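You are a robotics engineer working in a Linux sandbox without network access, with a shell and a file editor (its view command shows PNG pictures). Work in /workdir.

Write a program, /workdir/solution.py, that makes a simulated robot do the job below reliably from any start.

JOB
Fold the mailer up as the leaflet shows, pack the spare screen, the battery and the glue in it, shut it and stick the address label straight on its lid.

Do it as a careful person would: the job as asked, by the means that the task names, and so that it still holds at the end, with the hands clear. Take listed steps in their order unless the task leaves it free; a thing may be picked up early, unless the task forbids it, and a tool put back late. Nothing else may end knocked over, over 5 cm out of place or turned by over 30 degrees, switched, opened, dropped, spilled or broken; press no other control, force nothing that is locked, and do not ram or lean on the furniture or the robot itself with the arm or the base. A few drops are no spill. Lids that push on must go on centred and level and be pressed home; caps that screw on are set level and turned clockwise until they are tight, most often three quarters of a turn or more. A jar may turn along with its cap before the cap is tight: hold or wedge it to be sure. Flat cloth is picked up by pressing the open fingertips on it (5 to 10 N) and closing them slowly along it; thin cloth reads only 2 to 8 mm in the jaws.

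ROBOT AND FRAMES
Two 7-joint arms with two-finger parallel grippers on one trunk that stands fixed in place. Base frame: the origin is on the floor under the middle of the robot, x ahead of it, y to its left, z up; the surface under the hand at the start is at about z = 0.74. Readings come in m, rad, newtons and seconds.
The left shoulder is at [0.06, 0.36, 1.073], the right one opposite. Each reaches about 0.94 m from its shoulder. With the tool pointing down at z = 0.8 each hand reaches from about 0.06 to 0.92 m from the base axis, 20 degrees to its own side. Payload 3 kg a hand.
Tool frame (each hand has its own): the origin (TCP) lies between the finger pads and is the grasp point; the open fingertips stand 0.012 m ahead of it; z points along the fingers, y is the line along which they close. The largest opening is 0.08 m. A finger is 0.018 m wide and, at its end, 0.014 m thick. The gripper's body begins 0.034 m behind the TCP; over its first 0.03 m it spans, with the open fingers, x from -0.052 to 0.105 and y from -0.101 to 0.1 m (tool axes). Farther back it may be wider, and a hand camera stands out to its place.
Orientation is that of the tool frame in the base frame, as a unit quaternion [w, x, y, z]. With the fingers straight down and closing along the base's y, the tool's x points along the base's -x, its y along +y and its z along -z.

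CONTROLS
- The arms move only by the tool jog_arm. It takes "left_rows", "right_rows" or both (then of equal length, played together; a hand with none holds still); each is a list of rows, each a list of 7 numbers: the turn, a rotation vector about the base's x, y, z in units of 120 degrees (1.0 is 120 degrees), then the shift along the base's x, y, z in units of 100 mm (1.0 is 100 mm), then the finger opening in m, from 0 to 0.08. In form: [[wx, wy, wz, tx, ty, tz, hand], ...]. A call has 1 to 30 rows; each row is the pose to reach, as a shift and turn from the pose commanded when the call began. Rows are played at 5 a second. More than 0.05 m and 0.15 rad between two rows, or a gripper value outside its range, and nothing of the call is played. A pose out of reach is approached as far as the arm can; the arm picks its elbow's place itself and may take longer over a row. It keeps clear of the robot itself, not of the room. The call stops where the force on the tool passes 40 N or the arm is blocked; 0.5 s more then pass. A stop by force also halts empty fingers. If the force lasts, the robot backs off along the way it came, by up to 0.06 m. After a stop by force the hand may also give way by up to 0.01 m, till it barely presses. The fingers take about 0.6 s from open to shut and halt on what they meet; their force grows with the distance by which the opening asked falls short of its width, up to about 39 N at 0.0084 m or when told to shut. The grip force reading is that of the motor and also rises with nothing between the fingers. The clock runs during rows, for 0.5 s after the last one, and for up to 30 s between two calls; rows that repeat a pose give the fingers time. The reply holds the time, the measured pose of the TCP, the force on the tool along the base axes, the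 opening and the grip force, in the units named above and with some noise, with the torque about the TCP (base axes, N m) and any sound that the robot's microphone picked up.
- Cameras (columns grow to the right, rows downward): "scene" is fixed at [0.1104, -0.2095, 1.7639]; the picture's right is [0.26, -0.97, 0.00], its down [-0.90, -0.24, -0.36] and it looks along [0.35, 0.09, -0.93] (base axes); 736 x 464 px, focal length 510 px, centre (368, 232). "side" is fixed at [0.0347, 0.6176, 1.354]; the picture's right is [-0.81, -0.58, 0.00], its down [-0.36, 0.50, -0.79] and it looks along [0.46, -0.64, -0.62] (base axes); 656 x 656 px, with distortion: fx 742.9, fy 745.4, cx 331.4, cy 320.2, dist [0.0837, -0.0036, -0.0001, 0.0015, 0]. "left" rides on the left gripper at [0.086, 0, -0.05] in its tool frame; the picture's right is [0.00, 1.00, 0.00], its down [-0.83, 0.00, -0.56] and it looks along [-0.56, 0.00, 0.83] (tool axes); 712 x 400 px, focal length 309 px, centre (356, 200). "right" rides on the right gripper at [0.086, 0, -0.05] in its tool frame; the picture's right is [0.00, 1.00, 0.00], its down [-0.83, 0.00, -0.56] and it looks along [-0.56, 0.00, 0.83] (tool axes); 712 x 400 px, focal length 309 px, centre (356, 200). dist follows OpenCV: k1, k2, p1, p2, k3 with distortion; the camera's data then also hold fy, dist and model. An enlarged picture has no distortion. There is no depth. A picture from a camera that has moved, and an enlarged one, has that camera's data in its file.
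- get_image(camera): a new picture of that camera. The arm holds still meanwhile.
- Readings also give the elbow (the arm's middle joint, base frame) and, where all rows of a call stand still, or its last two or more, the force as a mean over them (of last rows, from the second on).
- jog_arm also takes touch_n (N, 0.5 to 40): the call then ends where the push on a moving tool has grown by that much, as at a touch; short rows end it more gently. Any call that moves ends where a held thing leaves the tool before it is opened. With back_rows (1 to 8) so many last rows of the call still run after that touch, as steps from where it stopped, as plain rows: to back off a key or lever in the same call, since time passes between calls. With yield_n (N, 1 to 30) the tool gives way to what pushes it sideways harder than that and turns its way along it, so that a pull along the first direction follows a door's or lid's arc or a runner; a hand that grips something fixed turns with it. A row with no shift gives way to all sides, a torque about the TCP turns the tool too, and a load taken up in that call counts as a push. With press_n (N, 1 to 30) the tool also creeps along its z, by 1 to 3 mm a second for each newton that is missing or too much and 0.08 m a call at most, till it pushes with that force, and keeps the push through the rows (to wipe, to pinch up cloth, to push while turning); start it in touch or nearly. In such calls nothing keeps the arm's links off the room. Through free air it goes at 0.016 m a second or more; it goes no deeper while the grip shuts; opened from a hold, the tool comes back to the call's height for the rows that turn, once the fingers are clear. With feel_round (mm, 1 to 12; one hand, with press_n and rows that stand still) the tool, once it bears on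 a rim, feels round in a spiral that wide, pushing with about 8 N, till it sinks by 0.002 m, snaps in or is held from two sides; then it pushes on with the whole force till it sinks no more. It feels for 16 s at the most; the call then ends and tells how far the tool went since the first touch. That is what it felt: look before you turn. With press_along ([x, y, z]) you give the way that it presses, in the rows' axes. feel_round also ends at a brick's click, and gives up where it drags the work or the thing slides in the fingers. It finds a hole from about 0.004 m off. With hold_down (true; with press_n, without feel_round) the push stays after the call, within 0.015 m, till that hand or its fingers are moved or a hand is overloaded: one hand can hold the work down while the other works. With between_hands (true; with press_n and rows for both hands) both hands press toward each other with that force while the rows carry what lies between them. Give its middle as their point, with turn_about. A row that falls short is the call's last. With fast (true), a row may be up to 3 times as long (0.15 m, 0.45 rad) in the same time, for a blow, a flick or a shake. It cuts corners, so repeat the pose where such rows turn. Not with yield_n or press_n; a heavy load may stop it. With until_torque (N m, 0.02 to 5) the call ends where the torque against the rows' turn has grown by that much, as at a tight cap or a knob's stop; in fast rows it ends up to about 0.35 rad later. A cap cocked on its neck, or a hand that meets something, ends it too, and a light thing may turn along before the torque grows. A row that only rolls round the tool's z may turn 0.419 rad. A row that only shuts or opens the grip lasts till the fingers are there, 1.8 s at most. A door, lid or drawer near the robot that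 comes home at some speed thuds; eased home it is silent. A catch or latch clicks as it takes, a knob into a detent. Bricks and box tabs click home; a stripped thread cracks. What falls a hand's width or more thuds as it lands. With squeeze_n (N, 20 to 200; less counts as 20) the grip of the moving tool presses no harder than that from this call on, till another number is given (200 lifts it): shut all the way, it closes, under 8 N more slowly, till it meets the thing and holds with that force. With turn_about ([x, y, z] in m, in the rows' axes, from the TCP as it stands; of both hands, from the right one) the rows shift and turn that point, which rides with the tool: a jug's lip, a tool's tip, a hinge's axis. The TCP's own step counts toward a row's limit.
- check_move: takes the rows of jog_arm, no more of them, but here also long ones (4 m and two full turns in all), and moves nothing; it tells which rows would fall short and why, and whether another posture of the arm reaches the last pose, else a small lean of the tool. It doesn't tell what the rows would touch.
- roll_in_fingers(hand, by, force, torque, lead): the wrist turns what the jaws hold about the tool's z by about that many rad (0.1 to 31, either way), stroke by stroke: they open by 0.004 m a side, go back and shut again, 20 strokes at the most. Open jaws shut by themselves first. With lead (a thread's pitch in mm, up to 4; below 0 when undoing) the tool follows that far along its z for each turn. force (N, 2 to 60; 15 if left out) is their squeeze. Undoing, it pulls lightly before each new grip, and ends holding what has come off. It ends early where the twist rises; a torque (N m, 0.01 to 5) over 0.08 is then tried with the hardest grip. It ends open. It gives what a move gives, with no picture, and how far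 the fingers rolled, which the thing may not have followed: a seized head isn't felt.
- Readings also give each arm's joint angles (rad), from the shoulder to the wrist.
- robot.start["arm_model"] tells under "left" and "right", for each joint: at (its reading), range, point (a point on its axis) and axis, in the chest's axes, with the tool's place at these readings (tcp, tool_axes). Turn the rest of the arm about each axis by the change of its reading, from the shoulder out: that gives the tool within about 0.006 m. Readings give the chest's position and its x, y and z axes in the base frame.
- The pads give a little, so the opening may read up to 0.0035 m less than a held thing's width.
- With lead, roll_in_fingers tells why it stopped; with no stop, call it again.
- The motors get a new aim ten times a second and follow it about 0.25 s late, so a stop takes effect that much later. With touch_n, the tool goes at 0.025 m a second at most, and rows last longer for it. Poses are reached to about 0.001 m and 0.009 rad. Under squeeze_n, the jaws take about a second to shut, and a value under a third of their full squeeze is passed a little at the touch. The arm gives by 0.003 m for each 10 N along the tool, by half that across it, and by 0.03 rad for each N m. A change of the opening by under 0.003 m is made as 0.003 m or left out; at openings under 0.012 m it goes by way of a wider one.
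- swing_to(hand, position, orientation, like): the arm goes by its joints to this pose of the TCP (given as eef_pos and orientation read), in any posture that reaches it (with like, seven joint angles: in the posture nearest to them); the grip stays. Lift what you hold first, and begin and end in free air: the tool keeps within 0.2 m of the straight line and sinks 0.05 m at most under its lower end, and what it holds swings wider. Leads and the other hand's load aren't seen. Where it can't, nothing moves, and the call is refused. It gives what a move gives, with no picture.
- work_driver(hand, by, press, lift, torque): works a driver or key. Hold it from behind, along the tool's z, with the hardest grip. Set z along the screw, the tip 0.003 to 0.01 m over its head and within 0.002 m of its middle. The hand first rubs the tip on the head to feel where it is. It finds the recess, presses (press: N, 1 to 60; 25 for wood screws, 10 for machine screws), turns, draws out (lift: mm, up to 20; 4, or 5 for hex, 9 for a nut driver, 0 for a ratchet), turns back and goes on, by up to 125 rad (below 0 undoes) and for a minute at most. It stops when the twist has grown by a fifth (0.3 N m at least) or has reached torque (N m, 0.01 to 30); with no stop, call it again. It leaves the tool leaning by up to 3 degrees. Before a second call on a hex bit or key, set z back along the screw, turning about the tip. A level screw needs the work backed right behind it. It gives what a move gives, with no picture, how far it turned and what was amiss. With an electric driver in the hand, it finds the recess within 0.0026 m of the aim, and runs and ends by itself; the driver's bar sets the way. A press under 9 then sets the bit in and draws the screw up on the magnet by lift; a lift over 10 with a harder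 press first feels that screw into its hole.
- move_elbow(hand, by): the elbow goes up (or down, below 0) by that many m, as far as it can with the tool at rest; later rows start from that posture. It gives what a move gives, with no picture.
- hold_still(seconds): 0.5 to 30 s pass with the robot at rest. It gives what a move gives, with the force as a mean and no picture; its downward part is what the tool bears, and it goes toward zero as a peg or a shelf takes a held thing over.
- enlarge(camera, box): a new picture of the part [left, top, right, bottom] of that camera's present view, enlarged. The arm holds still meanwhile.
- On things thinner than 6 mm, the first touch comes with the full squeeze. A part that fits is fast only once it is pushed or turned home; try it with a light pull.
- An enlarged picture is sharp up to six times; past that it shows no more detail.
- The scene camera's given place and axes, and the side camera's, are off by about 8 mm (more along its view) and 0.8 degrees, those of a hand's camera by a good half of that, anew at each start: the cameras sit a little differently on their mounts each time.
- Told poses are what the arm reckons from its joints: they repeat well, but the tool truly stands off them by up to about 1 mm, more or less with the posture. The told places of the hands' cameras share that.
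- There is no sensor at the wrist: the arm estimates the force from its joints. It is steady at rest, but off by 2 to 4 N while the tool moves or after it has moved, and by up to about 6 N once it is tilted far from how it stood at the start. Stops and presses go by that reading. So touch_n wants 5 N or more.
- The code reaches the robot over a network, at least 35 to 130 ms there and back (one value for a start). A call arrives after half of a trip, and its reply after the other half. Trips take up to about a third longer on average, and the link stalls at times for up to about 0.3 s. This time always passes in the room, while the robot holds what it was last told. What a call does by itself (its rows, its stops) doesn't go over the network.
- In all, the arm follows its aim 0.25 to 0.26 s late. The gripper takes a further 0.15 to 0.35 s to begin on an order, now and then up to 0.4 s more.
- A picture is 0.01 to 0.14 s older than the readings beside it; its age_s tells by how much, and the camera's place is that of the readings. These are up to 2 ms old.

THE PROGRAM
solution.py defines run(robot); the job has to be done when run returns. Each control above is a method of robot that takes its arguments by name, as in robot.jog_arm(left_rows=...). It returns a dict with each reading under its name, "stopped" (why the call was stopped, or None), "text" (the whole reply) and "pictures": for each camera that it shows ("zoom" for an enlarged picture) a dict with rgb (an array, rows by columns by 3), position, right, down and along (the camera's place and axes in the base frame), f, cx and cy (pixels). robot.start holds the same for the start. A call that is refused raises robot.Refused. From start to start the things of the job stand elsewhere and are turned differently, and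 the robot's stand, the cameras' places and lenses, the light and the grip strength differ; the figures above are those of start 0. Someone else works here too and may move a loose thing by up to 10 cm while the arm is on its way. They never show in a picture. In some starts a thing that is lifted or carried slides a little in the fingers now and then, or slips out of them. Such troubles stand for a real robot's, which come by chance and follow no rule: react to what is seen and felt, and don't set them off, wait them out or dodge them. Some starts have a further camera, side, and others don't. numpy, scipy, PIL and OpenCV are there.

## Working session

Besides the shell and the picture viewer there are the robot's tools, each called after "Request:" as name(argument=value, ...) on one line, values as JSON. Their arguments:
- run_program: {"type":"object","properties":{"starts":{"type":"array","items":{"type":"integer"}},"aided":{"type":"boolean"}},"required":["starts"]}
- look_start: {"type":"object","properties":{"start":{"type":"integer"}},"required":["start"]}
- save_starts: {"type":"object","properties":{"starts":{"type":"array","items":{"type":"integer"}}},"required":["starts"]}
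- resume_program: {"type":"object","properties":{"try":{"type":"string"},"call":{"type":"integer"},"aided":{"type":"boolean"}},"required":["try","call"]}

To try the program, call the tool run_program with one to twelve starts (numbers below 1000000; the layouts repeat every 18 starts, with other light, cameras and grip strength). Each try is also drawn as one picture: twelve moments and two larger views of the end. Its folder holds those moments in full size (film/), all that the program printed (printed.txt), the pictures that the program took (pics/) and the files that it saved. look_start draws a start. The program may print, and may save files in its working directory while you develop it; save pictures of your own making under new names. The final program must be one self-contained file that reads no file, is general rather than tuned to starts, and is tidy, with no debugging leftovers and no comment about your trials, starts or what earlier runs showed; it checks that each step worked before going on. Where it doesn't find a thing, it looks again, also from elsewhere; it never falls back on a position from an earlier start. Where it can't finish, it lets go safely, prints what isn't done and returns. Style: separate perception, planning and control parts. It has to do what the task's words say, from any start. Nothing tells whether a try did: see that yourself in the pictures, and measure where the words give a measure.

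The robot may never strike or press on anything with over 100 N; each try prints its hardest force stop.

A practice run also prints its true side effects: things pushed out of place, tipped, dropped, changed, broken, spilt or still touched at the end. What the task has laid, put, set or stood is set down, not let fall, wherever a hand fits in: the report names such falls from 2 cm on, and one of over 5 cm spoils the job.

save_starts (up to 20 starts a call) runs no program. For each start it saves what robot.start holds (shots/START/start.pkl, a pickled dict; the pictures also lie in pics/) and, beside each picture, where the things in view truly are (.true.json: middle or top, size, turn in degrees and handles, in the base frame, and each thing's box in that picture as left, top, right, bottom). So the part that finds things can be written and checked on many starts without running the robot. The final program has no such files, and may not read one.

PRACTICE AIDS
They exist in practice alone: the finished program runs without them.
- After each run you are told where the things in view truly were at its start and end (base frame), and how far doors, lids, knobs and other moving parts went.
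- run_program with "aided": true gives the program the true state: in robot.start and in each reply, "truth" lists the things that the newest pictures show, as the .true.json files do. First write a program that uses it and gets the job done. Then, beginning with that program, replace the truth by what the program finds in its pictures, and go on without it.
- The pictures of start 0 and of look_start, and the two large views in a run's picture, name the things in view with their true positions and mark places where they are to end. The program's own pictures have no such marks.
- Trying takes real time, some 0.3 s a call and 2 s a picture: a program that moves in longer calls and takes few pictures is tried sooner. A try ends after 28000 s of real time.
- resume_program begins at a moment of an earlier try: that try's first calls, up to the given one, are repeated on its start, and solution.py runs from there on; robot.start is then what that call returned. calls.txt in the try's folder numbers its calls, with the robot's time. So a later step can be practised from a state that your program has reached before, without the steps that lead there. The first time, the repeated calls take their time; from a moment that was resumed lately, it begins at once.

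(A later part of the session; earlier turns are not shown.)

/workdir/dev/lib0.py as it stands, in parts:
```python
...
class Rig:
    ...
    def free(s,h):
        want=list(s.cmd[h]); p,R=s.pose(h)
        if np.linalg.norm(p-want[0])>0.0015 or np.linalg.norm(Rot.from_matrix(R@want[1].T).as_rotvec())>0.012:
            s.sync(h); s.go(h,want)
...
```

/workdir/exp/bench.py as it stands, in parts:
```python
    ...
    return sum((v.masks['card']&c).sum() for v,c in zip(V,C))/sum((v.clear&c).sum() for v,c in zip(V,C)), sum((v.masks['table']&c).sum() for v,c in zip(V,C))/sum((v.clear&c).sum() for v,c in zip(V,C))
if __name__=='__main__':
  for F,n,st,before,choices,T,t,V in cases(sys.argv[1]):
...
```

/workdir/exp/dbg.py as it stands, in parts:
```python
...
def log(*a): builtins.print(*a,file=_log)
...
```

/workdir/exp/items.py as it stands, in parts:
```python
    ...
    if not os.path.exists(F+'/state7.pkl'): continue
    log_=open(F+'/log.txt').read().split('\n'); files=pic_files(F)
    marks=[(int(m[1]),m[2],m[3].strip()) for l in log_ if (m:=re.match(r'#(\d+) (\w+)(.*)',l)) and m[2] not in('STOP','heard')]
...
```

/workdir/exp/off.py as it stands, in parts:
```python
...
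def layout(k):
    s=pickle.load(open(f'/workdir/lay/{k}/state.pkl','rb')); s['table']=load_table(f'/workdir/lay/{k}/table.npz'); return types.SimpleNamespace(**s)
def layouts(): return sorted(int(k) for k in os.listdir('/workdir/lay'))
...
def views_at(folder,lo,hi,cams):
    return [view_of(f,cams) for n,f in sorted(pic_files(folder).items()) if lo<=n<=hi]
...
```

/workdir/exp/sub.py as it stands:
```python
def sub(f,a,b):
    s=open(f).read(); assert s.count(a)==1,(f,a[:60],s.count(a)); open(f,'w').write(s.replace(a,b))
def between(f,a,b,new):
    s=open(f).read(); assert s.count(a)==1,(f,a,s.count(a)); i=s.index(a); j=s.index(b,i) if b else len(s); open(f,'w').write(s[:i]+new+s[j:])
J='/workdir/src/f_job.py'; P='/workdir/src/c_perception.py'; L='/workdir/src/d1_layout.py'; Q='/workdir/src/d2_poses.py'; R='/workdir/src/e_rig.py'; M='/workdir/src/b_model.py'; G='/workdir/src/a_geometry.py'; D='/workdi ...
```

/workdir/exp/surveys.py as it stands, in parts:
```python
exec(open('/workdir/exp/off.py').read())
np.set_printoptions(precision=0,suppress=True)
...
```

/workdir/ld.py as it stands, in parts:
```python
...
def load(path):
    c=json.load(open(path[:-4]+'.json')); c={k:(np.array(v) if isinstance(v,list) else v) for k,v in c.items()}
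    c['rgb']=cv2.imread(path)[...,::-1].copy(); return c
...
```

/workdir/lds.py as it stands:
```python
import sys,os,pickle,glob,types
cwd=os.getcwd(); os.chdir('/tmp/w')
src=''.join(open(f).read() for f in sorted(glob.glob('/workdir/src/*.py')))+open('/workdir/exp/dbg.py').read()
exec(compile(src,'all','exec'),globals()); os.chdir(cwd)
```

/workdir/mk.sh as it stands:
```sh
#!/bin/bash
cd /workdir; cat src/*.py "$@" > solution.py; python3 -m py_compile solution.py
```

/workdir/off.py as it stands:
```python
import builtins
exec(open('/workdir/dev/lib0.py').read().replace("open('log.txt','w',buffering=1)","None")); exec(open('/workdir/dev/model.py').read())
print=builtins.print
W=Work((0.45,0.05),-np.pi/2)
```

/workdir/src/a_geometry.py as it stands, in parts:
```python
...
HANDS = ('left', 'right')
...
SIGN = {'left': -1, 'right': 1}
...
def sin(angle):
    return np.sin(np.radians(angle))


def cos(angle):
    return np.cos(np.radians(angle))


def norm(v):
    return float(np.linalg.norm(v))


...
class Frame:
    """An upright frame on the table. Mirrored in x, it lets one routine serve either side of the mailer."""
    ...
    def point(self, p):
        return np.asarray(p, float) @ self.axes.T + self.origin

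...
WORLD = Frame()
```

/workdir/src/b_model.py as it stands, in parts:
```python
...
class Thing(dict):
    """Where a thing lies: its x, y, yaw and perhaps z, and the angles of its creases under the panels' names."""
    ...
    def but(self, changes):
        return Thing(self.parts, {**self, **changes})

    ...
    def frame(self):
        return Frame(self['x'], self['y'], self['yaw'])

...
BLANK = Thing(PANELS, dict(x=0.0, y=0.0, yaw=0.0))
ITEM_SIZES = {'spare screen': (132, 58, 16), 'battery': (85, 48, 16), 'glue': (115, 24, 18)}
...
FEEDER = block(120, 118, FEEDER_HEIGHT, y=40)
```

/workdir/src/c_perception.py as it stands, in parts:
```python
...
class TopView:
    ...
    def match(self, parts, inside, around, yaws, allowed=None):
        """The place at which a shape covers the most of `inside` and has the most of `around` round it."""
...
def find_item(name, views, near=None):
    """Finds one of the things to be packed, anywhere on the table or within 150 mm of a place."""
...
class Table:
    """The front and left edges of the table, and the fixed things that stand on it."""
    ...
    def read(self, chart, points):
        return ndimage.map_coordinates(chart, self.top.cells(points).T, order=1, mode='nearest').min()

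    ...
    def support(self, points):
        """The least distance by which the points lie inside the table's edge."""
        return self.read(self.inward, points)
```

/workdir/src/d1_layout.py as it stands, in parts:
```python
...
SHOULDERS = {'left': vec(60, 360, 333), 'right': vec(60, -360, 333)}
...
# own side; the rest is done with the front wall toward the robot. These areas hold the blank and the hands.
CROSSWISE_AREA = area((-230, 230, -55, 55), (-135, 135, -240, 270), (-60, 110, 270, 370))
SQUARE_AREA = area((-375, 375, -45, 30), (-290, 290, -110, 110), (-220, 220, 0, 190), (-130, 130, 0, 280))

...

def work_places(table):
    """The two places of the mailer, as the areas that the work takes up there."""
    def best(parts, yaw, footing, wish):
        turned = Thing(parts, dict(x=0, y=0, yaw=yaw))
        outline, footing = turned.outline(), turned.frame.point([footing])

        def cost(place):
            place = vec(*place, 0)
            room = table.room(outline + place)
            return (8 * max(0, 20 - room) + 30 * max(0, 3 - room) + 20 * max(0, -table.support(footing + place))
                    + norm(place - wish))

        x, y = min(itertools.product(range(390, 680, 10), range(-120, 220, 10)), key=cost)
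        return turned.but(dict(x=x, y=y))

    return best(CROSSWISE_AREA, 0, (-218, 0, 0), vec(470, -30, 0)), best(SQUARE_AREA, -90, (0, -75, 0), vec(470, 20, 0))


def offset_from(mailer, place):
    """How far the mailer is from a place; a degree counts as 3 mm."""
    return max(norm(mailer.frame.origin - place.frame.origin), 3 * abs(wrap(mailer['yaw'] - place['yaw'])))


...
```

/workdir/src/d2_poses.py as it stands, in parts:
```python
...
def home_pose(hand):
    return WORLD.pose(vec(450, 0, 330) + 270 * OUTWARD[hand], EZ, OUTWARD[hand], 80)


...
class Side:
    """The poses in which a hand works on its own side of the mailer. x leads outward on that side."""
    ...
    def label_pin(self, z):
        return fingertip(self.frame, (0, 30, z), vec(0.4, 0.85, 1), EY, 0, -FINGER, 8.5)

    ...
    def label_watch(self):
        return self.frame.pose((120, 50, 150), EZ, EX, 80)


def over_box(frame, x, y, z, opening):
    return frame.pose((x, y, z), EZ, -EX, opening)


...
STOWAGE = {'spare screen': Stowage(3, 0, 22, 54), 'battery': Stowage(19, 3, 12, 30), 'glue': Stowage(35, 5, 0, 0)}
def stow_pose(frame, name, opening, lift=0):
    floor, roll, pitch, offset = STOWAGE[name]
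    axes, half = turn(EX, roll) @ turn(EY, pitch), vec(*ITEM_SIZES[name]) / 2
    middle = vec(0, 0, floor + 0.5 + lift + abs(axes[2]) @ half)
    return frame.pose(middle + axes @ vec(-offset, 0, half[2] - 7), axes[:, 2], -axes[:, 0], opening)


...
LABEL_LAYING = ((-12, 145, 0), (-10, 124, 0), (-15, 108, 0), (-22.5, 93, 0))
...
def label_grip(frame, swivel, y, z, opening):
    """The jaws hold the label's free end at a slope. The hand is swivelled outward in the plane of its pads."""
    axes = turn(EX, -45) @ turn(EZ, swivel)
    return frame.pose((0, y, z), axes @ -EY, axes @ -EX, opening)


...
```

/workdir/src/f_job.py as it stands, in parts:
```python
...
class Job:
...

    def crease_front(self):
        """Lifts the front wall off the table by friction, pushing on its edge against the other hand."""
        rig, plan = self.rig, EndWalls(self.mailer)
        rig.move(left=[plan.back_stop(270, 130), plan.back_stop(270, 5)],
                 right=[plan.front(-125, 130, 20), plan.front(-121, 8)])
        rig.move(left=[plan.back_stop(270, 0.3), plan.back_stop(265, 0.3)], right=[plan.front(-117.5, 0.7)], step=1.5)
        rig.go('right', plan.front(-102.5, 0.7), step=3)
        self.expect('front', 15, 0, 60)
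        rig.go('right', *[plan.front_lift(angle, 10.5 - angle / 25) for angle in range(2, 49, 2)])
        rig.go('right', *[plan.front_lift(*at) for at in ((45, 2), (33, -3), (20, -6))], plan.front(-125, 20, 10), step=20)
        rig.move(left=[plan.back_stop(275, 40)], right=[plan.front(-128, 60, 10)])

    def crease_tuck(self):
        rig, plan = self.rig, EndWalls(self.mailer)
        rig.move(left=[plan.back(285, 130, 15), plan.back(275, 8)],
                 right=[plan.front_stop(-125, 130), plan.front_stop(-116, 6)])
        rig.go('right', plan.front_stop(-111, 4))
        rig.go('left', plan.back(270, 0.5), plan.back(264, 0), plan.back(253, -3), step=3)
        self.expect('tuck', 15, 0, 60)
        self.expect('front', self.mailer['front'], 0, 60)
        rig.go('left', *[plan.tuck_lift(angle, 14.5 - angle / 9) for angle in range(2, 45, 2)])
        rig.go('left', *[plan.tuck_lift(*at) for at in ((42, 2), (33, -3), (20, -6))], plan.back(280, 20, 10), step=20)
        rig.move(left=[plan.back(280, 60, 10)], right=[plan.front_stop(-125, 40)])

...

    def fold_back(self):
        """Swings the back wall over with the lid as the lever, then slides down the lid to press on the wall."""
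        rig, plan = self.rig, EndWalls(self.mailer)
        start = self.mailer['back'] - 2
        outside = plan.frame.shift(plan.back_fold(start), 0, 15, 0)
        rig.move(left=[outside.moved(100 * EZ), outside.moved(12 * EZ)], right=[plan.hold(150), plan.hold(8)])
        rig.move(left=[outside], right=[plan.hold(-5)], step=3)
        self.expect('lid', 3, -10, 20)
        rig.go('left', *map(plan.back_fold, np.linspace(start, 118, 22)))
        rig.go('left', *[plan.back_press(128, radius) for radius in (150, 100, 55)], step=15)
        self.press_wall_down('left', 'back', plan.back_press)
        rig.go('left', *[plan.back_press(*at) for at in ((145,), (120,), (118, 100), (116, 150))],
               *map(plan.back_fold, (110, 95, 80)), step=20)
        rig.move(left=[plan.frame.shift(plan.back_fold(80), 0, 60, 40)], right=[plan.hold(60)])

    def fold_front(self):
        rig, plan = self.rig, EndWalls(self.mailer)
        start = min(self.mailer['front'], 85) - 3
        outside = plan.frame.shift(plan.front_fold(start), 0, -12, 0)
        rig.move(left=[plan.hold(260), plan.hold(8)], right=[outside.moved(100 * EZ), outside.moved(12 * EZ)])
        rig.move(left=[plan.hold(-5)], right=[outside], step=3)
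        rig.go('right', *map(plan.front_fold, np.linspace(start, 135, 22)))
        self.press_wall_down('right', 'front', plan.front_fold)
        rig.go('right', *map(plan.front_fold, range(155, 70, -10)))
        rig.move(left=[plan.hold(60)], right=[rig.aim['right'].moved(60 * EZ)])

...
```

View /tmp/m.png

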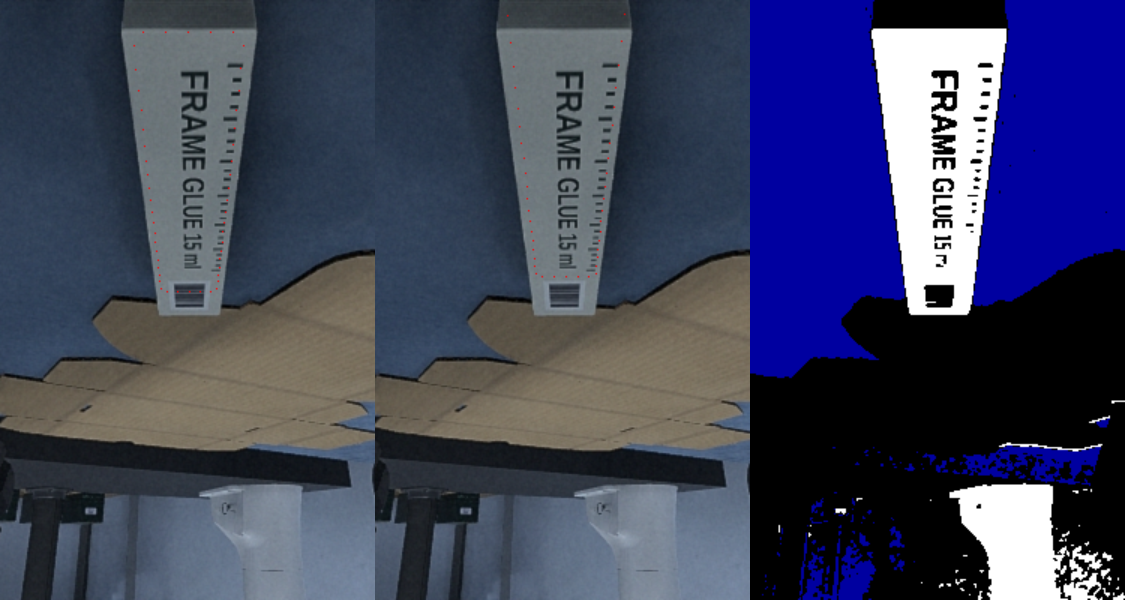

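```bash
cd /workdir; cat > exp/reach.py <<'EOT'
exec(open('/workdir/exp/off.py').read())
import re
F='/workdir/runs/168_start29'
class Fake(Rig):
    def __init__(s): s.aim={h:home_pose(h) for h in HANDS}; s.clicks=0; s.P=[]; s.robot=types.SimpleNamespace(n=0,true=lambda n:{})
    def measured(s,h): return s.aim[h]
    def move(s,step=32,**k):
        for h in HANDS:
            if h in k: s.P+=[(h,p) for p in k[h]]; s.aim[h]=k[h][-1]
    def wait(s,t): pass
    def swing(s,*a): return True
def record():
    out={}
    for l in open(F+'/log.txt'):
        m=re.match(r'#(\d+) (fold_back_ear|fold_front_ear|straighten_\w+|crease_\w+|fold_back|fold_front|lock_sides|fold_tuck|fold_wing|shut_lid)\b(.*)',l)
        if not m: continue
        j=Job.__new__(Job); j.rig=Fake(); j.unsure=[]; j.mailer=pickle.load(open(f'{F}/state{m[1]}.pkl','rb'))['mailer'].but(dict(x=0,y=0,yaw=0))
        getattr(j,m[2])(*m[3].split()); out[m[2]+m[3]]=j.rig.P
    fr=WORLD; out['pack']=[('left',p) for n in STOWAGE for p in (over_box(fr,-260,0,50,0),over_box(fr,-230,0,115,0),over_box(fr,-220,0,135,80),stow_pose(fr,n,0))]
    S=Side(BLANK,'left'); out['label']=[('right',label_grip(fr,30,*at)) for at in LABEL_LAYING[1:]]+[('left',S.label_watch()),('left',S.label_pin(62))]
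    return out
REC=record()
def spans(x,y,yaw,names):
    f=Frame(x,y,yaw); o={}
    for n in names:
        for h in HANDS:
            s=[(norm(f.point(p.tip-219*p.axes[:,2])-SHOULDERS[h]),np.round(p.tip-219*p.axes[:,2])) for g,p in REC[n] if g==h]
            if s: o[n+':'+h[0]]=(min(s,key=lambda a:a[0]),max(a[0] for a in s))
    return o
CROSS=['crease_front','crease_tuck','fold_back','fold_front']; SQ=[n for n in REC if n not in CROSS]
if __name__=='__main__':
    for at in ((440,20,-90),(455,150,-90),(470,150,-90),(470,-40,-90)):
        o=spans(*at,SQ); print(at,'max',round(max(v[1] for v in o.values())),*[f'{k}={v[0][0]:.0f}{v[0][1]}' for k,v in o.items() if v[0][0]<322])
    for at in ((490,20,0),(530,-100,0),(600,10,0),(450,-30,0)):
        o=spans(*at,CROSS); print(at,'max',round(max(v[1] for v in o.values())),*[f'{k}={v[0][0]:.0f}{v[0][1]}' for k,v in o.items() if v[0][0]<345])
EOT
python3 exp/reach.py
```

```text
(440, 20, -90) max 672 fold_back_ear left:l=300[-275.  -90.  296.] fold_front_ear left:l=255[-200. -170.  295.] fold_back_ear right:r=311[275. -90. 296.] fold_front_ear right:r=278[ 202. -170.  291.]
(455, 150, -90) max 631 fold_back_ear left:l=314[-275.  -90.  296.] fold_front_ear left:l=229[-200. -170.  295.]
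(470, 150, -90) max 645 fold_front_ear left:l=243[-200. -170.  295.]
(470, -40, -90) max 728 fold_front_ear left:l=315[-200. -170.  295.] fold_front_ear right:r=271[ 202. -170.  291.]
(490, 20, 0) max 558
(530, -100, 0) max 648
(600, 10, 0) max 638
(450, -30, 0) max 542
```

```bash
cd /workdir; cat > /tmp/t8.py <<'EOT'
src=open('/workdir/exp/reach.py').read().replace("if __name__=='__main__':","if 0:").replace("if g==h]","if g==h and p.tip[2]<LIM]")
exec(src)
LIM=70
for at in ((424,191,-90),(445,20,-90),(455,150,-90),(470,150,-90),(480,140,-90),(470,140,-100),(470,-40,-90)):
    o=spans(*at,SQ); print(at,*[f'{k}={v[0][0]:.0f}{v[0][1]}' for k,v in o.items() if v[0][0]<330])
print([ (np.round(p.tip),np.round(p.tip-219*p.axes[:,2])) for h,p in REC['fold_front_ear left'] if h=='left'][:12])
EOT
python3 /tmp/t8.py; sed -n 262,266p runs/168_start10/calls.txt | cut -c1-200; grep -h "fold_front_ear left" -B1 runs/168_start{10,30}/log.txt | head -4;  grep -h "fold_front_ear left" -A1 runs/168_start30/log.txt
```

```text
(424, 191, -90) fold_back_ear left:l=303[-158.  -86.  213.] fold_front_ear left:l=251[-200. -150.  205.]
(445, 20, -90) fold_front_ear left:l=302[-200. -150.  205.] fold_front_ear right:r=323[ 202. -150.  201.]
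(455, 150, -90) fold_front_ear left:l=277[-200. -150.  205.]
(470, 150, -90) fold_front_ear left:l=290[-200. -150.  205.]
(480, 140, -90) fold_front_ear left:l=300[-200. -150.  205.]
(470, 140, -100) fold_front_ear left:l=324[-200. -150.  205.]
(470, -40, -90) fold_front_ear right:r=314[ 202. -150.  201.]
[(array([-119., -106.,  102.]), array([-200., -170.,  295.])), (array([-119.,  -86.,   12.]), array([-200., -150.,  205.])), (array([-119.,  -86.,   12.]), array([-200., -150.,  205.])), (array([-124.,  -81.,   12.]), array([-205., -145.,  205.])), (array([-127.,  -76.,   12.]), array([-209., -140.,  205.])), (array([-130.,  -70.,   13.]), array([-211., -134.,  206.])), (array([-132.,  -64.,   13.]), array([-213., -127.,  206.])), (array([-132.,  -57.,   13.]), array([-213., -121.,  206.])), (array([-132.,  -50.,   13.]), array([-213., -114.,  207.])), (array([-130.,  -44.,   14.]), array([-211., -108.,  208.])), (array([-126.,  -38.,   15.]), array([-208., -102.,  208.])), (array([-122.,  -33.,   16.]), array([-203.,  -97.,  209.]))]
262 501.3 s jog_arm
263 504.9 s jog_arm
264 506.3 s jog_arm
265 509.5 s jog_arm
266 511.7 s jog_arm
#262 look 425,191,-90 s0.95 err 1,0,0 B=77(78) Lfe=-31(-32) Lbe=90(88) |F18 lim(0.1, 'lq4#253')
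#262 fold_front_ear left
--
#277 look 425,191,-90 s0.95 err 1,-0,0  |F19 lim(0.0, 'lq4#265')
#248 fold_front_ear left
#264 look 447,19,-90 s0.94 err 1,-1,-0 F=79(79) Lfe=87(88) Lbe=94(89) |F18
```

```bash
cd /workdir; cat > /tmp/t9.py <<'EOT'
exec(open('/workdir/exp/reach.py').read().replace("if __name__=='__main__':","if 0:"))
def body(p):
    P=[(x,s*(p.opening/2+y),z) for x in(-9,9) for s in(1,-1) for y,z in((0,0),(13,0),(30,-46))]
    P+=[(x,y,z) for x in(-30,30) for y in(-100,100) for z in(-46,-110)]+[(x,y,z) for x in (105,-52) for y in(-22,22) for z in(-46,-85)]
    P+=[(55*cos(a),55*sin(a),z) for a in range(0,360,45) for z in(-120,-200,-270)]
    return p.tip+np.array(P)@p.axes.T
for n in REC:
    B=np.vstack([body(p) for h,p in REC[n]]); low=B[B[:,2]<110]
    print(n,'ymax',int(B[:,1].max()),'sloped',int((B[:,1]-0.36*B[:,2]).max()),'| low: x',int(low[:,0].min()),int(low[:,0].max()),'y',int(low[:,1].min()),int(low[:,1].max()),'| <80 x',int(B[B[:,2]<85][:,0].max()))
EOT
python3 /tmp/t9.py
```

```text
crease_front ymax 388 sloped 366 | low: x -127 100 y -195 388 | <80 x 100
crease_tuck ymax 371 sloped 327 | low: x -100 105 y -238 347 | <80 x 105
fold_back ymax 436 sloped 397 | low: x -309 100 y -100 413 | <80 x 100
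fold_front ymax 100 sloped 87 | low: x -309 100 y -246 100 | <80 x 100
fold_back_ear left ymax 127 sloped 108 | low: x -321 309 y -129 127 | <80 x 309
fold_front_ear left ymax 100 sloped 87 | low: x -285 309 y -219 100 | <80 x 309
fold_back_ear right ymax 130 sloped 112 | low: x -309 321 y -125 130 | <80 x 313
fold_front_ear right ymax 100 sloped 87 | low: x -309 268 y -220 100 | <80 x 268
straighten_front ymax 100 sloped 87 | low: x -309 100 y -196 100 | <80 x 43
straighten_back ymax 184 sloped 108 | low: x 147 309 y -100 100 | <80 x 309
crease_linings ymax 52 sloped 32 | low: x -340 340 y -108 49 | <80 x 340
lock_sides ymax 39 sloped 20 | low: x -369 369 y -131 36 | <80 x 369
fold_tuck ymax 243 sloped 206 | low: x -175 185 y -131 242 | <80 x 185
fold_wing left ymax 208 sloped 174 | low: x -359 185 y -131 208 | <80 x 185
fold_wing right ymax 207 sloped 173 | low: x -185 359 y -131 207 | <80 x 288
shut_lid ymax 295 sloped 225 | low: x -110 245 y -126 100 | <80 x 245
pack ymax 100 sloped 68 | low: x -365 52 y -103 100 | <80 x 31
label ymax 233 sloped 148 | low: x -107 80 y -171 158 | <80 x 80
```

```bash
cd /workdir; python3 - <<'EOT'
exec(open('/workdir/exp/off.py').read())
print([(k,*[(p['x'],p['y']) for p in work_places(layout(k).table)]) for k in layouts()])
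EOT
python3 - <<'EOT'
exec(open('/workdir/exp/sub.py').read())
sub(L,"(-60, 110, 270, 370))","(-100, 105, 270, 400))")
sub(L,"(-130, 130, 0, 280))","(-130, 130, 0, 250))")
between(L,"def work_places(table):","def offset_from",'''def work_places(table):
    """The two places of the mailer, as the areas that the work takes up there."""
    def best(parts, yaw, footing, wish, wrists):
        def cost(place):
            room = table.room(outline + (*place, 0))
            span = min(norm(turned.frame.point(point) + (*place, 0) - SHOULDERS[hand]) for hand, point in wrists.items())
            return (8 * max(0, 20 - room) + 30 * max(0, 3 - room) + 20 * max(0, 305 - span) + norm(np.subtract(place, wish))
                    + 20 * max(0, -table.support(turned.frame.point([footing]) + (*place, 0))))

        turned = Thing(parts, dict(x=0, y=0, yaw=yaw))
        outline = turned.outline()
        x, y = min(itertools.product(range(390, 680, 10), range(-120, 220, 10)), key=cost)
        return turned.but(dict(x=x, y=y))

    return (best(CROSSWISE_AREA, 0, (-218, 0, 0), (470, -30), {'left': (0, 320, 220), 'right': (0, -200, 220)}),
            best(SQUARE_AREA, -90, (0, -75, 0), (480, 20), {hand: (200 * SIGN[hand], -150, 205) for hand in HANDS}))


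''')
EOT
python3 - <<'EOT'
exec(open('/workdir/exp/off.py').read())
F='/workdir/runs/168_start10'; st=pickle.load(open(F+'/state7.pkl','rb')); V=views_at(F,1,7,st['cameras']); items={n:find_item(n,V) for n in ITEM_SIZES}
t=Table(V,[st['mailer'],*items.values()],Thing(FEEDER,st['label'])); np.savez_compressed('/workdir/lay/10/table.npz',free=t.free.astype('f2'),inward=t.inward.astype('f2')); pickle.dump(dict(mailer=st['mailer'],items=items,label=st['label']),open('/workdir/lay/10/state.pkl','wb'))
print([(k,*[(p['x'],p['y'],round(layout(k).table.room(p.outline()))) for p in work_places(layout(k).table)]) for k in layouts()])
EOT
```

```text
[(0, (490, -30), (450, 20)), (1, (580, -30), (470, 20)), (2, (640, -30), (500, 60)), (3, (590, -30), (470, 20)), (4, (540, -30), (460, 30)), (5, (540, -30), (470, 20)), (6, (590, 0), (470, 20)), (7, (540, -30), (470, 20)), (8, (450, 10), (390, 20)), (9, (540, 130), (440, 20)), (10, (490, 20), (420, 190)), (11, (590, -30), (470, 20)), (12, (530, -80), (430, 20)), (13, (540, -10), (420, 30)), (14, (590, 10), (460, 40))]
[(0, (490, -30, 37), (480, 20, 25)), (1, (580, -30, 37), (480, 20, 75)), (2, (640, -30, 25), (500, 60, 22)), (3, (590, -30, 48), (480, 20, 49)), (4, (540, -30, 35), (470, 40, 24)), (5, (540, -30, 52), (480, 20, 52)), (6, (590, 0, 10), (480, 20, 59)), (7, (540, -30, 29), (480, 20, 62)), (8, (450, 10, 21), (480, 110, 23)), (9, (540, 130, 23), (470, 20, 19)), (10, (490, 20, 19), (480, 140, 3)), (11, (590, -30, 24), (480, 20, 61)), (12, (530, -80, 6), (460, 20, 26)), (13, (540, -10, 24), (480, 100, 20)), (14, (590, 10, 23), (460, 40, 21))]
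```

```bash
cd /workdir; grep -h "reach\|lq4\|rq4" runs/161_start8/log.txt runs/148_start*/log.txt | cut -c1-190; python3 - <<'EOT'
exec(open('/workdir/exp/off.py').read())
t=layout(10).table
for at in ((480,140),(470,140),(470,150),(480,150),(470,160),(460,150)):
    print(at,[round(t.room(Thing({k:p},dict(x=at[0],y=at[1],yaw=-90)).outline())) for k,p in SQUARE_AREA.items()])
EOT
```

```text
#68 look 467,-151,-29 s0.96 err 0,-1,0  |F4 lim(0.05, 'lq4#29')
#96 look 438,-40,-1 s0.96 err 1,-0,-1  |F4 lim(0.11, 'lq4#86')
#82 look 467,-151,-29 s0.96 err 0,-1,0  |F4 lim(0.05, 'lq4#29')
#110 look 441,-39,-1 s0.96 err 1,-0,-0  |F4 lim(0.11, 'lq4#100')
#204 look 536,145,4 s0.93 err 1,1,0 F=92(90) Lfe=-18(-17) Rfe=-16(-17) |F25 lim(0.13, 'lq4#194')
(480, 140) [9, 94, 63, 3]
(470, 140) [9, 94, 73, 13]
(470, 150) [19, 104, 73, 13]
(480, 150) [19, 104, 63, 3]
(470, 160) [29, 114, 73, 13]
(460, 150) [19, 104, 83, 23]
```

```bash
cd /workdir; sed -i 's/20 \* max(0, 305 - span)/10 * max(0, 295 - span)/; s/(0, -75, 0), (480, 20)/(0, -75, 0), (470, 20)/' src/d1_layout.py; python3 - <<'EOT'
exec(open('/workdir/exp/off.py').read())
print([(k,*[(p['x'],p['y'],round(layout(k).table.room(p.outline()))) for p in work_places(layout(k).table)][1:]) for k in layouts()])
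EOT
head -1 runs/161_start8/log.txt; ./mk.sh exp/dbg.py
```

```text
[(0, (470, 20, 34)), (1, (470, 20, 77)), (2, (500, 60, 22)), (3, (470, 20, 51)), (4, (460, 30, 20)), (5, (470, 20, 53)), (6, (470, 20, 69)), (7, (470, 20, 65)), (8, (430, 10, 14)), (9, (470, 20, 19)), (10, (470, 150, 13)), (11, (470, 20, 71)), (12, (460, 20, 26)), (13, (470, 100, 23)), (14, (460, 40, 21))]
survey [-0. -1.  0.] [-0.  1.  0.] [ 2.  0. -0.] [ 2. -0. -1.] [-2. -0. -1.] places (450, -30, 26) (400, 20, 23)
```

Request:
run_program(starts=[28,33,34,35], aided=true)

```text
start 28: the program ran to its end; ended at 1330 s after 630 calls; force stops 0; side effects: none; picture: runs/169_start28/film.png
truly, at the start (base frame, m): mailer middle [0.455, 0.001, 0.741], turned -151.0 degrees; spare screen middle [0.39, 0.249, 0.748], turned -26.0 degrees; mailer inside top [0.457, -0.002, 0.743], turned -151.0 degrees; battery middle [0.448, 0.439, 0.748], turned 153.0 degrees; glue middle [0.692, 0.268, 0.749], turned -177.0 degrees; address label middle [0.389, -0.336, 0.815], turned -65.0 degrees; mailer right outer wall middle [0.349, -0.057, 0.741], turned to -0.0 degrees (shut 90.0, open 0.0); mailer right back ear middle [0.4, -0.12, 0.741], turned to 0.0 degrees (shut 90.0, open 0.0); mailer back wall middle [0.495, -0.07, 0.741], turned to -0.0 degrees (shut 90.0, open 0.0); mailer right wall top middle [0.318, -0.074, 0.741], turned to -0.0 degrees (shut 90.0, open 0.0); mailer right front ear middle [0.324, 0.021, 0.741], turned to -0.0 degrees (shut 90.0, open 0.0); mailer front wall middle [0.416, 0.073, 0.741], turned to 0.0 degrees (shut 90.0, open 0.0); mailer right inner wall middle [0.287, -0.091, 0.741], turned to -0.0 degrees (shut 90.0, open 0.0); mailer right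 lid wing middle [0.444, -0.188, 0.741], turned to 0.0 degrees (shut 90.0, open 0.0); mailer lid middle [0.533, -0.14, 0.741], turned to -0.0 degrees (shut 90.0, open 0.0); mailer left back ear middle [0.587, -0.018, 0.741], turned to 0.0 degrees (shut 90.0, open 0.0)
truly, at the end (base frame, m): mailer middle [0.485, 0.157, 0.741], turned -89.0 degrees; spare screen middle [0.486, 0.16, 0.751], turned -89.0 degrees; mailer inside top [0.489, 0.157, 0.743], turned -89.0 degrees; battery middle [0.487, 0.157, 0.767], turned 91.0 degrees; glue middle [0.487, 0.155, 0.784], turned 91.0 degrees; address label middle [0.486, 0.158, 0.806], turned -88.0 degrees; mailer left wall top middle [0.484, 0.242, 0.807], turned to 90.0 degrees (shut 90.0, open 0.0); mailer lid middle [0.485, 0.157, 0.804], turned to 91.5 degrees (shut 90.0, open 0.0); mailer left lid wing middle [0.486, 0.232, 0.781], turned to 94.9 degrees (shut 90.0, open 0.0); label feeder middle [0.426, -0.319, 0.777], turned -65.0 degrees; mailer left outer wall middle [0.484, 0.246, 0.774], turned to 89.6 degrees (shut 90.0, open 0.0); mailer left inner wall middle [0.484, 0.239, 0.775], turned to 89.4 degrees (shut 90.0, open 0.0); mailer left front ear middle [0.456, 0.242, 0.773], turned to 89.4 degrees (shut 90.0, open 0.0); mailer left back ear middle [0.51, 0.243, 0.772], turned to 89.4 degrees (shut 90.0, open 0.0); mailer front wall middle [0.436, 0.156, 0.774], turned to 89.2 degrees (shut 90.0, open 0.0); mailer tuck flap middle [0.439, 0.157, 0.773], turned to 88.1 degrees (shut 90.0, open 0.0)
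truly, parts that move: mailer right outer wall turns from 90 (shut) to 0 (open) degrees: -0 at the start, -0.1 to 90.5 on the way, 89.6 at the end; mailer right back ear turns from 90 (shut) to 0 (open) degrees: 0 at the start, -39.9 to 147.3 on the way, 89.4 at the end; mailer back wall turns from 90 (shut) to 0 (open) degrees: -0 at the start, -0 to 151 on the way, 91.2 at the end; mailer right wall top turns from 90 (shut) to 0 (open) degrees: -0 at the start, -1.2 to 91.3 on the way, 89 at the end; mailer right front ear turns from 90 (shut) to 0 (open) degrees: -0 at the start, -46.1 to 156.7 on the way, 89.4 at the end; mailer front wall turns from 90 (shut) to 0 (open) degrees: 0 at the start, 0 to 150.3 on the way, 89.2 at the end; mailer right inner wall turns from 90 (shut) to 0 (open) degrees: -0 at the start, -0 to 140.7 on the way, 90.3 at the end; mailer right lid wing turns from 90 (shut) to 0 (open) degrees: 0 at the start, 0 to 159 on the way, 92.9 at the end
The mailer is folded, packed, shut and labelled.

start 33: the program ran to its end; ended at 1283 s after 602 calls; force stops 0; side effects: none; picture: runs/169_start33/film.png
truly, at the start (base frame, m): mailer middle [0.611, 0.008, 0.741], turned 71.0 degrees; spare screen middle [0.547, 0.543, 0.748], turned -43.0 degrees; mailer inside top [0.607, 0.01, 0.743], turned 71.0 degrees; battery middle [0.781, 0.216, 0.748], turned -11.0 degrees; glue middle [0.699, 0.396, 0.749], turned -160.0 degrees; address label middle [0.588, -0.315, 0.815], turned -112.0 degrees; mailer left front ear middle [0.651, -0.118, 0.741], turned to -0.0 degrees (shut 90.0, open 0.0); mailer left outer wall middle [0.571, -0.106, 0.741], turned to -0.0 degrees (shut 90.0, open 0.0); mailer left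 wall top middle [0.559, -0.14, 0.741], turned to -0.0 degrees (shut 90.0, open 0.0); mailer left inner wall middle [0.547, -0.172, 0.741], turned to -0.0 degrees (shut 90.0, open 0.0); mailer front wall middle [0.687, -0.019, 0.741], turned to 0.0 degrees (shut 90.0, open 0.0); mailer left back ear middle [0.5, -0.065, 0.741], turned to 0.0 degrees (shut 90.0, open 0.0); label feeder middle [0.625, -0.33, 0.777], turned -112.0 degrees; mailer back wall middle [0.534, 0.036, 0.741], turned to -0.0 degrees (shut 90.0, open 0.0); mailer left lid wing middle [0.426, -0.033, 0.741], turned to 0.0 degrees (shut 90.0, open 0.0); mailer right front ear middle [0.722, 0.082, 0.741], turned to -0.0 degrees (shut 90.0, open 0.0)
truly, at the end (base frame, m): mailer middle [0.508, 0.064, 0.741], turned -91.0 degrees; spare screen middle [0.508, 0.067, 0.751], turned -90.0 degrees; mailer inside top [0.512, 0.064, 0.743], turned -91.0 degrees; battery middle [0.509, 0.066, 0.767], turned -91.0 degrees; glue middle [0.51, 0.063, 0.784], turned -91.0 degrees; address label middle [0.508, 0.064, 0.806], turned -90.0 degrees; mailer left wall top middle [0.509, 0.149, 0.807], turned to 88.6 degrees (shut 90.0, open 0.0); mailer left front ear middle [0.481, 0.149, 0.773], turned to 89.4 degrees (shut 90.0, open 0.0); mailer left lid wing middle [0.511, 0.139, 0.781], turned to 94.8 degrees (shut 90.0, open 0.0); mailer left outer wall middle [0.509, 0.152, 0.774], turned to 89.6 degrees (shut 90.0, open 0.0); mailer left inner wall middle [0.509, 0.145, 0.775], turned to 90.8 degrees (shut 90.0, open 0.0); mailer left back ear middle [0.536, 0.148, 0.772], turned to 89.4 degrees (shut 90.0, open 0.0); mailer lid middle [0.508, 0.064, 0.804], turned to 91.5 degrees (shut 90.0, open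 0.0); label feeder middle [0.625, -0.33, 0.777], turned -112.0 degrees; mailer front wall middle [0.459, 0.064, 0.774], turned to 89.2 degrees (shut 90.0, open 0.0); mailer tuck flap middle [0.462, 0.064, 0.773], turned to 88.1 degrees (shut 90.0, open 0.0)
truly, parts that move: mailer left front ear turns from 90 (shut) to 0 (open) degrees: -0 at the start, -55.5 to 151.3 on the way, 89.4 at the end; mailer left outer wall turns from 90 (shut) to 0 (open) degrees: -0 at the start, -0.2 to 90.5 on the way, 89.6 at the end; mailer left wall top turns from 90 (shut) to 0 (open) degrees: -0 at the start, -0.4 to 91.6 on the way, 88.6 at the end; mailer left inner wall turns from 90 (shut) to 0 (open) degrees: -0 at the start, -0 to 140.7 on the way, 90.8 at the end; mailer front wall turns from 90 (shut) to 0 (open) degrees: 0 at the start, 0 to 148.4 on the way, 89.2 at the end; mailer left back ear turns from 90 (shut) to 0 (open) degrees: 0 at the start, -35.4 to 151.3 on the way, 89.4 at the end; mailer back wall turns from 90 (shut) to 0 (open) degrees: -0 at the start, -0 to 150 on the way, 91.2 at the end; mailer left lid wing turns from 90 (shut) to 0 (open) degrees: 0 at the start, 0 to 159.3 on the way, 94.8 at the end
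Drawing back, as a move was cut short: stopped in row 18 (left hand): the held thing left the tool
The mailer is folded, packed, shut and labelled.

start 34: the program ran to its end; ended at 1425 s after 685 calls; force stops 1, the hardest at 42 N; side effects: none; picture: runs/169_start34/film.png
truly, at the start (base frame, m): mailer middle [0.447, -0.078, 0.741], turned -98.0 degrees; spare screen middle [0.583, 0.297, 0.748], turned 4.0 degrees; mailer inside top [0.451, -0.078, 0.743], turned -98.0 degrees; battery middle [0.446, 0.33, 0.748], turned 143.0 degrees; glue middle [0.721, 0.075, 0.749], turned 79.0 degrees; address label middle [0.511, -0.395, 0.815], turned -121.0 degrees; mailer right back ear middle [0.511, -0.194, 0.741], turned to 0.0 degrees (shut 90.0, open 0.0); mailer right outer wall middle [0.43, -0.197, 0.741], turned to -0.0 degrees (shut 90.0, open 0.0); mailer right wall top middle [0.424, -0.233, 0.741], turned to -0.0 degrees (shut 90.0, open 0.0); mailer back wall middle [0.528, -0.089, 0.741], turned to -0.0 degrees (shut 90.0, open 0.0); mailer right lid wing middle [0.592, -0.201, 0.741], turned to 0.0 degrees (shut 90.0, open 0.0); mailer right inner wall middle [0.419, -0.267, 0.741], turned to -0.0 degrees (shut 90.0, open 0.0); mailer lid middle [0.607, -0.101, 0.741], turned to -0.0 degrees (shut 90.0, open 0.0); mailer right front ear middle [0.353, -0.171, 0.741], turned to -0.0 degrees (shut 90.0, open 0.0); mailer front wall middle [0.367, -0.066, 0.741], turned to -0.0 degrees (shut 90.0, open 0.0); mailer tuck flap middle [0.682, -0.112, 0.741], turned to -0.0 degrees (shut 90.0, open 0.0)
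truly, at the end (base frame, m): mailer middle [0.454, 0.031, 0.741], turned -87.0 degrees; spare screen middle [0.456, 0.032, 0.751], turned -87.0 degrees; mailer inside top [0.458, 0.032, 0.743], turned -87.0 degrees; battery middle [0.458, 0.03, 0.767], turned 93.0 degrees; glue middle [0.458, 0.028, 0.784], turned 93.0 degrees; address label middle [0.454, 0.034, 0.807], turned -88.0 degrees; mailer left wall top middle [0.45, 0.116, 0.806], turned to 90.6 degrees (shut 90.0, open 0.0); mailer left outer wall middle [0.449, 0.12, 0.774], turned to 89.6 degrees (shut 90.0, open 0.0); mailer left lid wing middle [0.453, 0.105, 0.782], turned to 99.0 degrees (shut 90.0, open 0.0); mailer left inner wall middle [0.45, 0.113, 0.775], turned to 88.7 degrees (shut 90.0, open 0.0); mailer left back ear middle [0.477, 0.118, 0.772], turned to 89.4 degrees (shut 90.0, open 0.0); mailer left front ear middle [0.422, 0.115, 0.773], turned to 89.4 degrees (shut 90.0, open 0.0); mailer right wall top middle [0.459, -0.054, 0.806], turned to 91.5 degrees (shut 90.0, open 0.0); label feeder middle [0.545, -0.416, 0.777], turned -122.0 degrees; mailer lid middle [0.456, 0.031, 0.805], turned to 91.5 degrees (shut 90.0, open 0.0); mailer right outer wall middle [0.459, -0.057, 0.774], turned to 89.6 degrees (shut 90.0, open 0.0)
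truly, parts that move: mailer right back ear turns from 90 (shut) to 0 (open) degrees: 0 at the start, -34.2 to 152.1 on the way, 89.4 at the end; mailer right outer wall turns from 90 (shut) to 0 (open) degrees: -0 at the start, -0.1 to 90.4 on the way, 89.6 at the end; mailer right wall top turns from 90 (shut) to 0 (open) degrees: -0 at the start, -1.3 to 94.9 on the way, 91.5 at the end; mailer back wall turns from 90 (shut) to 0 (open) degrees: -0 at the start, -0 to 149.7 on the way, 90.2 at the end; mailer right lid wing turns from 90 (shut) to 0 (open) degrees: 0 at the start, 0 to 159.8 on the way, 94.1 at the end; mailer right inner wall turns from 90 (shut) to 0 (open) degrees: -0 at the start, -0 to 140.4 on the way, 87.9 at the end; mailer lid turns from 90 (shut) to 0 (open) degrees: -0 at the start, -102.4 to 91.5 on the way, 91.5 at the end; mailer right front ear turns from 90 (shut) to 0 (open) degrees: -0 at the start, -49.2 to 157.8 on the way, 89.4 at the end
Drawing back, as a move was cut short: stopped in row 4 (left hand): the force on the tool passed its limit at 42 N
Drawing back, as a move was cut short: out of reach
The mailer is folded, packed, shut and labelled.

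start 35: the program ran to its end; ended at 725 s after 409 calls; force stops 0; side effects: none; picture: runs/169_start35/film.png
truly, at the start (base frame, m): mailer middle [0.612, -0.018, 0.741], turned 143.0 degrees; spare screen middle [0.541, 0.242, 0.748], turned -32.0 degrees; mailer inside top [0.61, -0.022, 0.743], turned 143.0 degrees; battery middle [0.493, 0.343, 0.748], turned -179.0 degrees; glue middle [0.694, 0.16, 0.749], turned 12.0 degrees; address label middle [0.722, -0.404, 0.815], turned -76.0 degrees; mailer tuck flap middle [0.469, -0.208, 0.741], turned to -0.0 degrees (shut 90.0, open 0.0); mailer lid middle [0.515, -0.147, 0.741], turned to -0.0 degrees (shut 90.0, open 0.0); mailer left lid wing middle [0.596, -0.207, 0.741], turned to 0.0 degrees (shut 90.0, open 0.0); mailer right front ear middle [0.576, 0.11, 0.741], turned to -0.0 degrees (shut 90.0, open 0.0); mailer right lid wing middle [0.435, -0.086, 0.741], turned to 0.0 degrees (shut 90.0, open 0.0); mailer back wall middle [0.563, -0.083, 0.741], turned to -0.0 degrees (shut 90.0, open 0.0); mailer right inner wall middle [0.46, 0.097, 0.741], turned to -0.0 degrees (shut 90.0, open 0.0); mailer right wall top middle [0.487, 0.076, 0.741], turned to -0.0 degrees (shut 90.0, open 0.0); mailer left back ear middle [0.649, -0.146, 0.741], turned to 0.0 degrees (shut 90.0, open 0.0); mailer right outer wall middle [0.516, 0.055, 0.741], turned to -0.0 degrees (shut 90.0, open 0.0)
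truly, at the end (base frame, m): mailer middle [0.612, -0.018, 0.741], turned 143.0 degrees; spare screen middle [0.542, 0.239, 0.748], turned -32.0 degrees; mailer inside top [0.61, -0.022, 0.743], turned 143.0 degrees; battery middle [0.493, 0.343, 0.748], turned -179.0 degrees; glue middle [0.694, 0.16, 0.749], turned 12.0 degrees; address label middle [0.722, -0.404, 0.815], turned -76.0 degrees; mailer right inner wall middle [0.46, 0.097, 0.741], turned to -0.0 degrees (shut 90.0, open 0.0); mailer right front ear middle [0.576, 0.11, 0.741], turned to -0.0 degrees (shut 90.0, open 0.0); mailer right wall top middle [0.487, 0.076, 0.741], turned to -0.0 degrees (shut 90.0, open 0.0); mailer right outer wall middle [0.516, 0.055, 0.741], turned to -0.0 degrees (shut 90.0, open 0.0); mailer front wall middle [0.661, 0.046, 0.741], turned to 0.0 degrees (shut 90.0, open 0.0); mailer right back ear middle [0.479, -0.018, 0.741], turned to 0.0 degrees (shut 90.0, open 0.0)
truly, parts that move: mailer tuck flap turns from 90 (shut) to 0 (open) degrees: -0 at the start, -0 to -0 on the way, -0 at the end; mailer lid turns from 90 (shut) to 0 (open) degrees: -0 at the start, -0 to -0 on the way, -0 at the end; mailer left lid wing turns from 90 (shut) to 0 (open) degrees: 0 at the start, 0 to 0 on the way, 0 at the end; mailer right front ear turns from 90 (shut) to 0 (open) degrees: -0 at the start, -0 to -0 on the way, -0 at the end; mailer right lid wing turns from 90 (shut) to 0 (open) degrees: 0 at the start, 0 to 0 on the way, 0 at the end; mailer back wall turns from 90 (shut) to 0 (open) degrees: -0 at the start, -0 to -0 on the way, -0 at the end; mailer right inner wall turns from 90 (shut) to 0 (open) degrees: -0 at the start, -0 to -0 on the way, -0 at the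 end; mailer right wall top turns from 90 (shut) to 0 (open) degrees: -0 at the start, -0 to -0 on the way, -0 at the end
Drawing back, as the battery could not be picked up
Drawing back, as the battery could not be picked up
Drawing back, as the battery could not be picked up
Drawing back, as the battery could not be picked up
Drawing back, as the battery could not be picked up
Drawing back, as the battery could not be picked up
Drawing back, as the battery could not be picked up
Drawing back, as the battery could not be picked up
Giving up, as the items could not be moved out of the way
Not done: crease the front wall, crease the tuck flap, stand the back wall up, stand the front wall up, turn the left back ear in, turn the left front ear in, turn the right back ear in, turn the right front ear in, lock the side walls, fold the tuck flap, fold the left wing, fold the right wing, pack the spare screen, pack the battery, pack the glue, shut the lid, stick the label on
```

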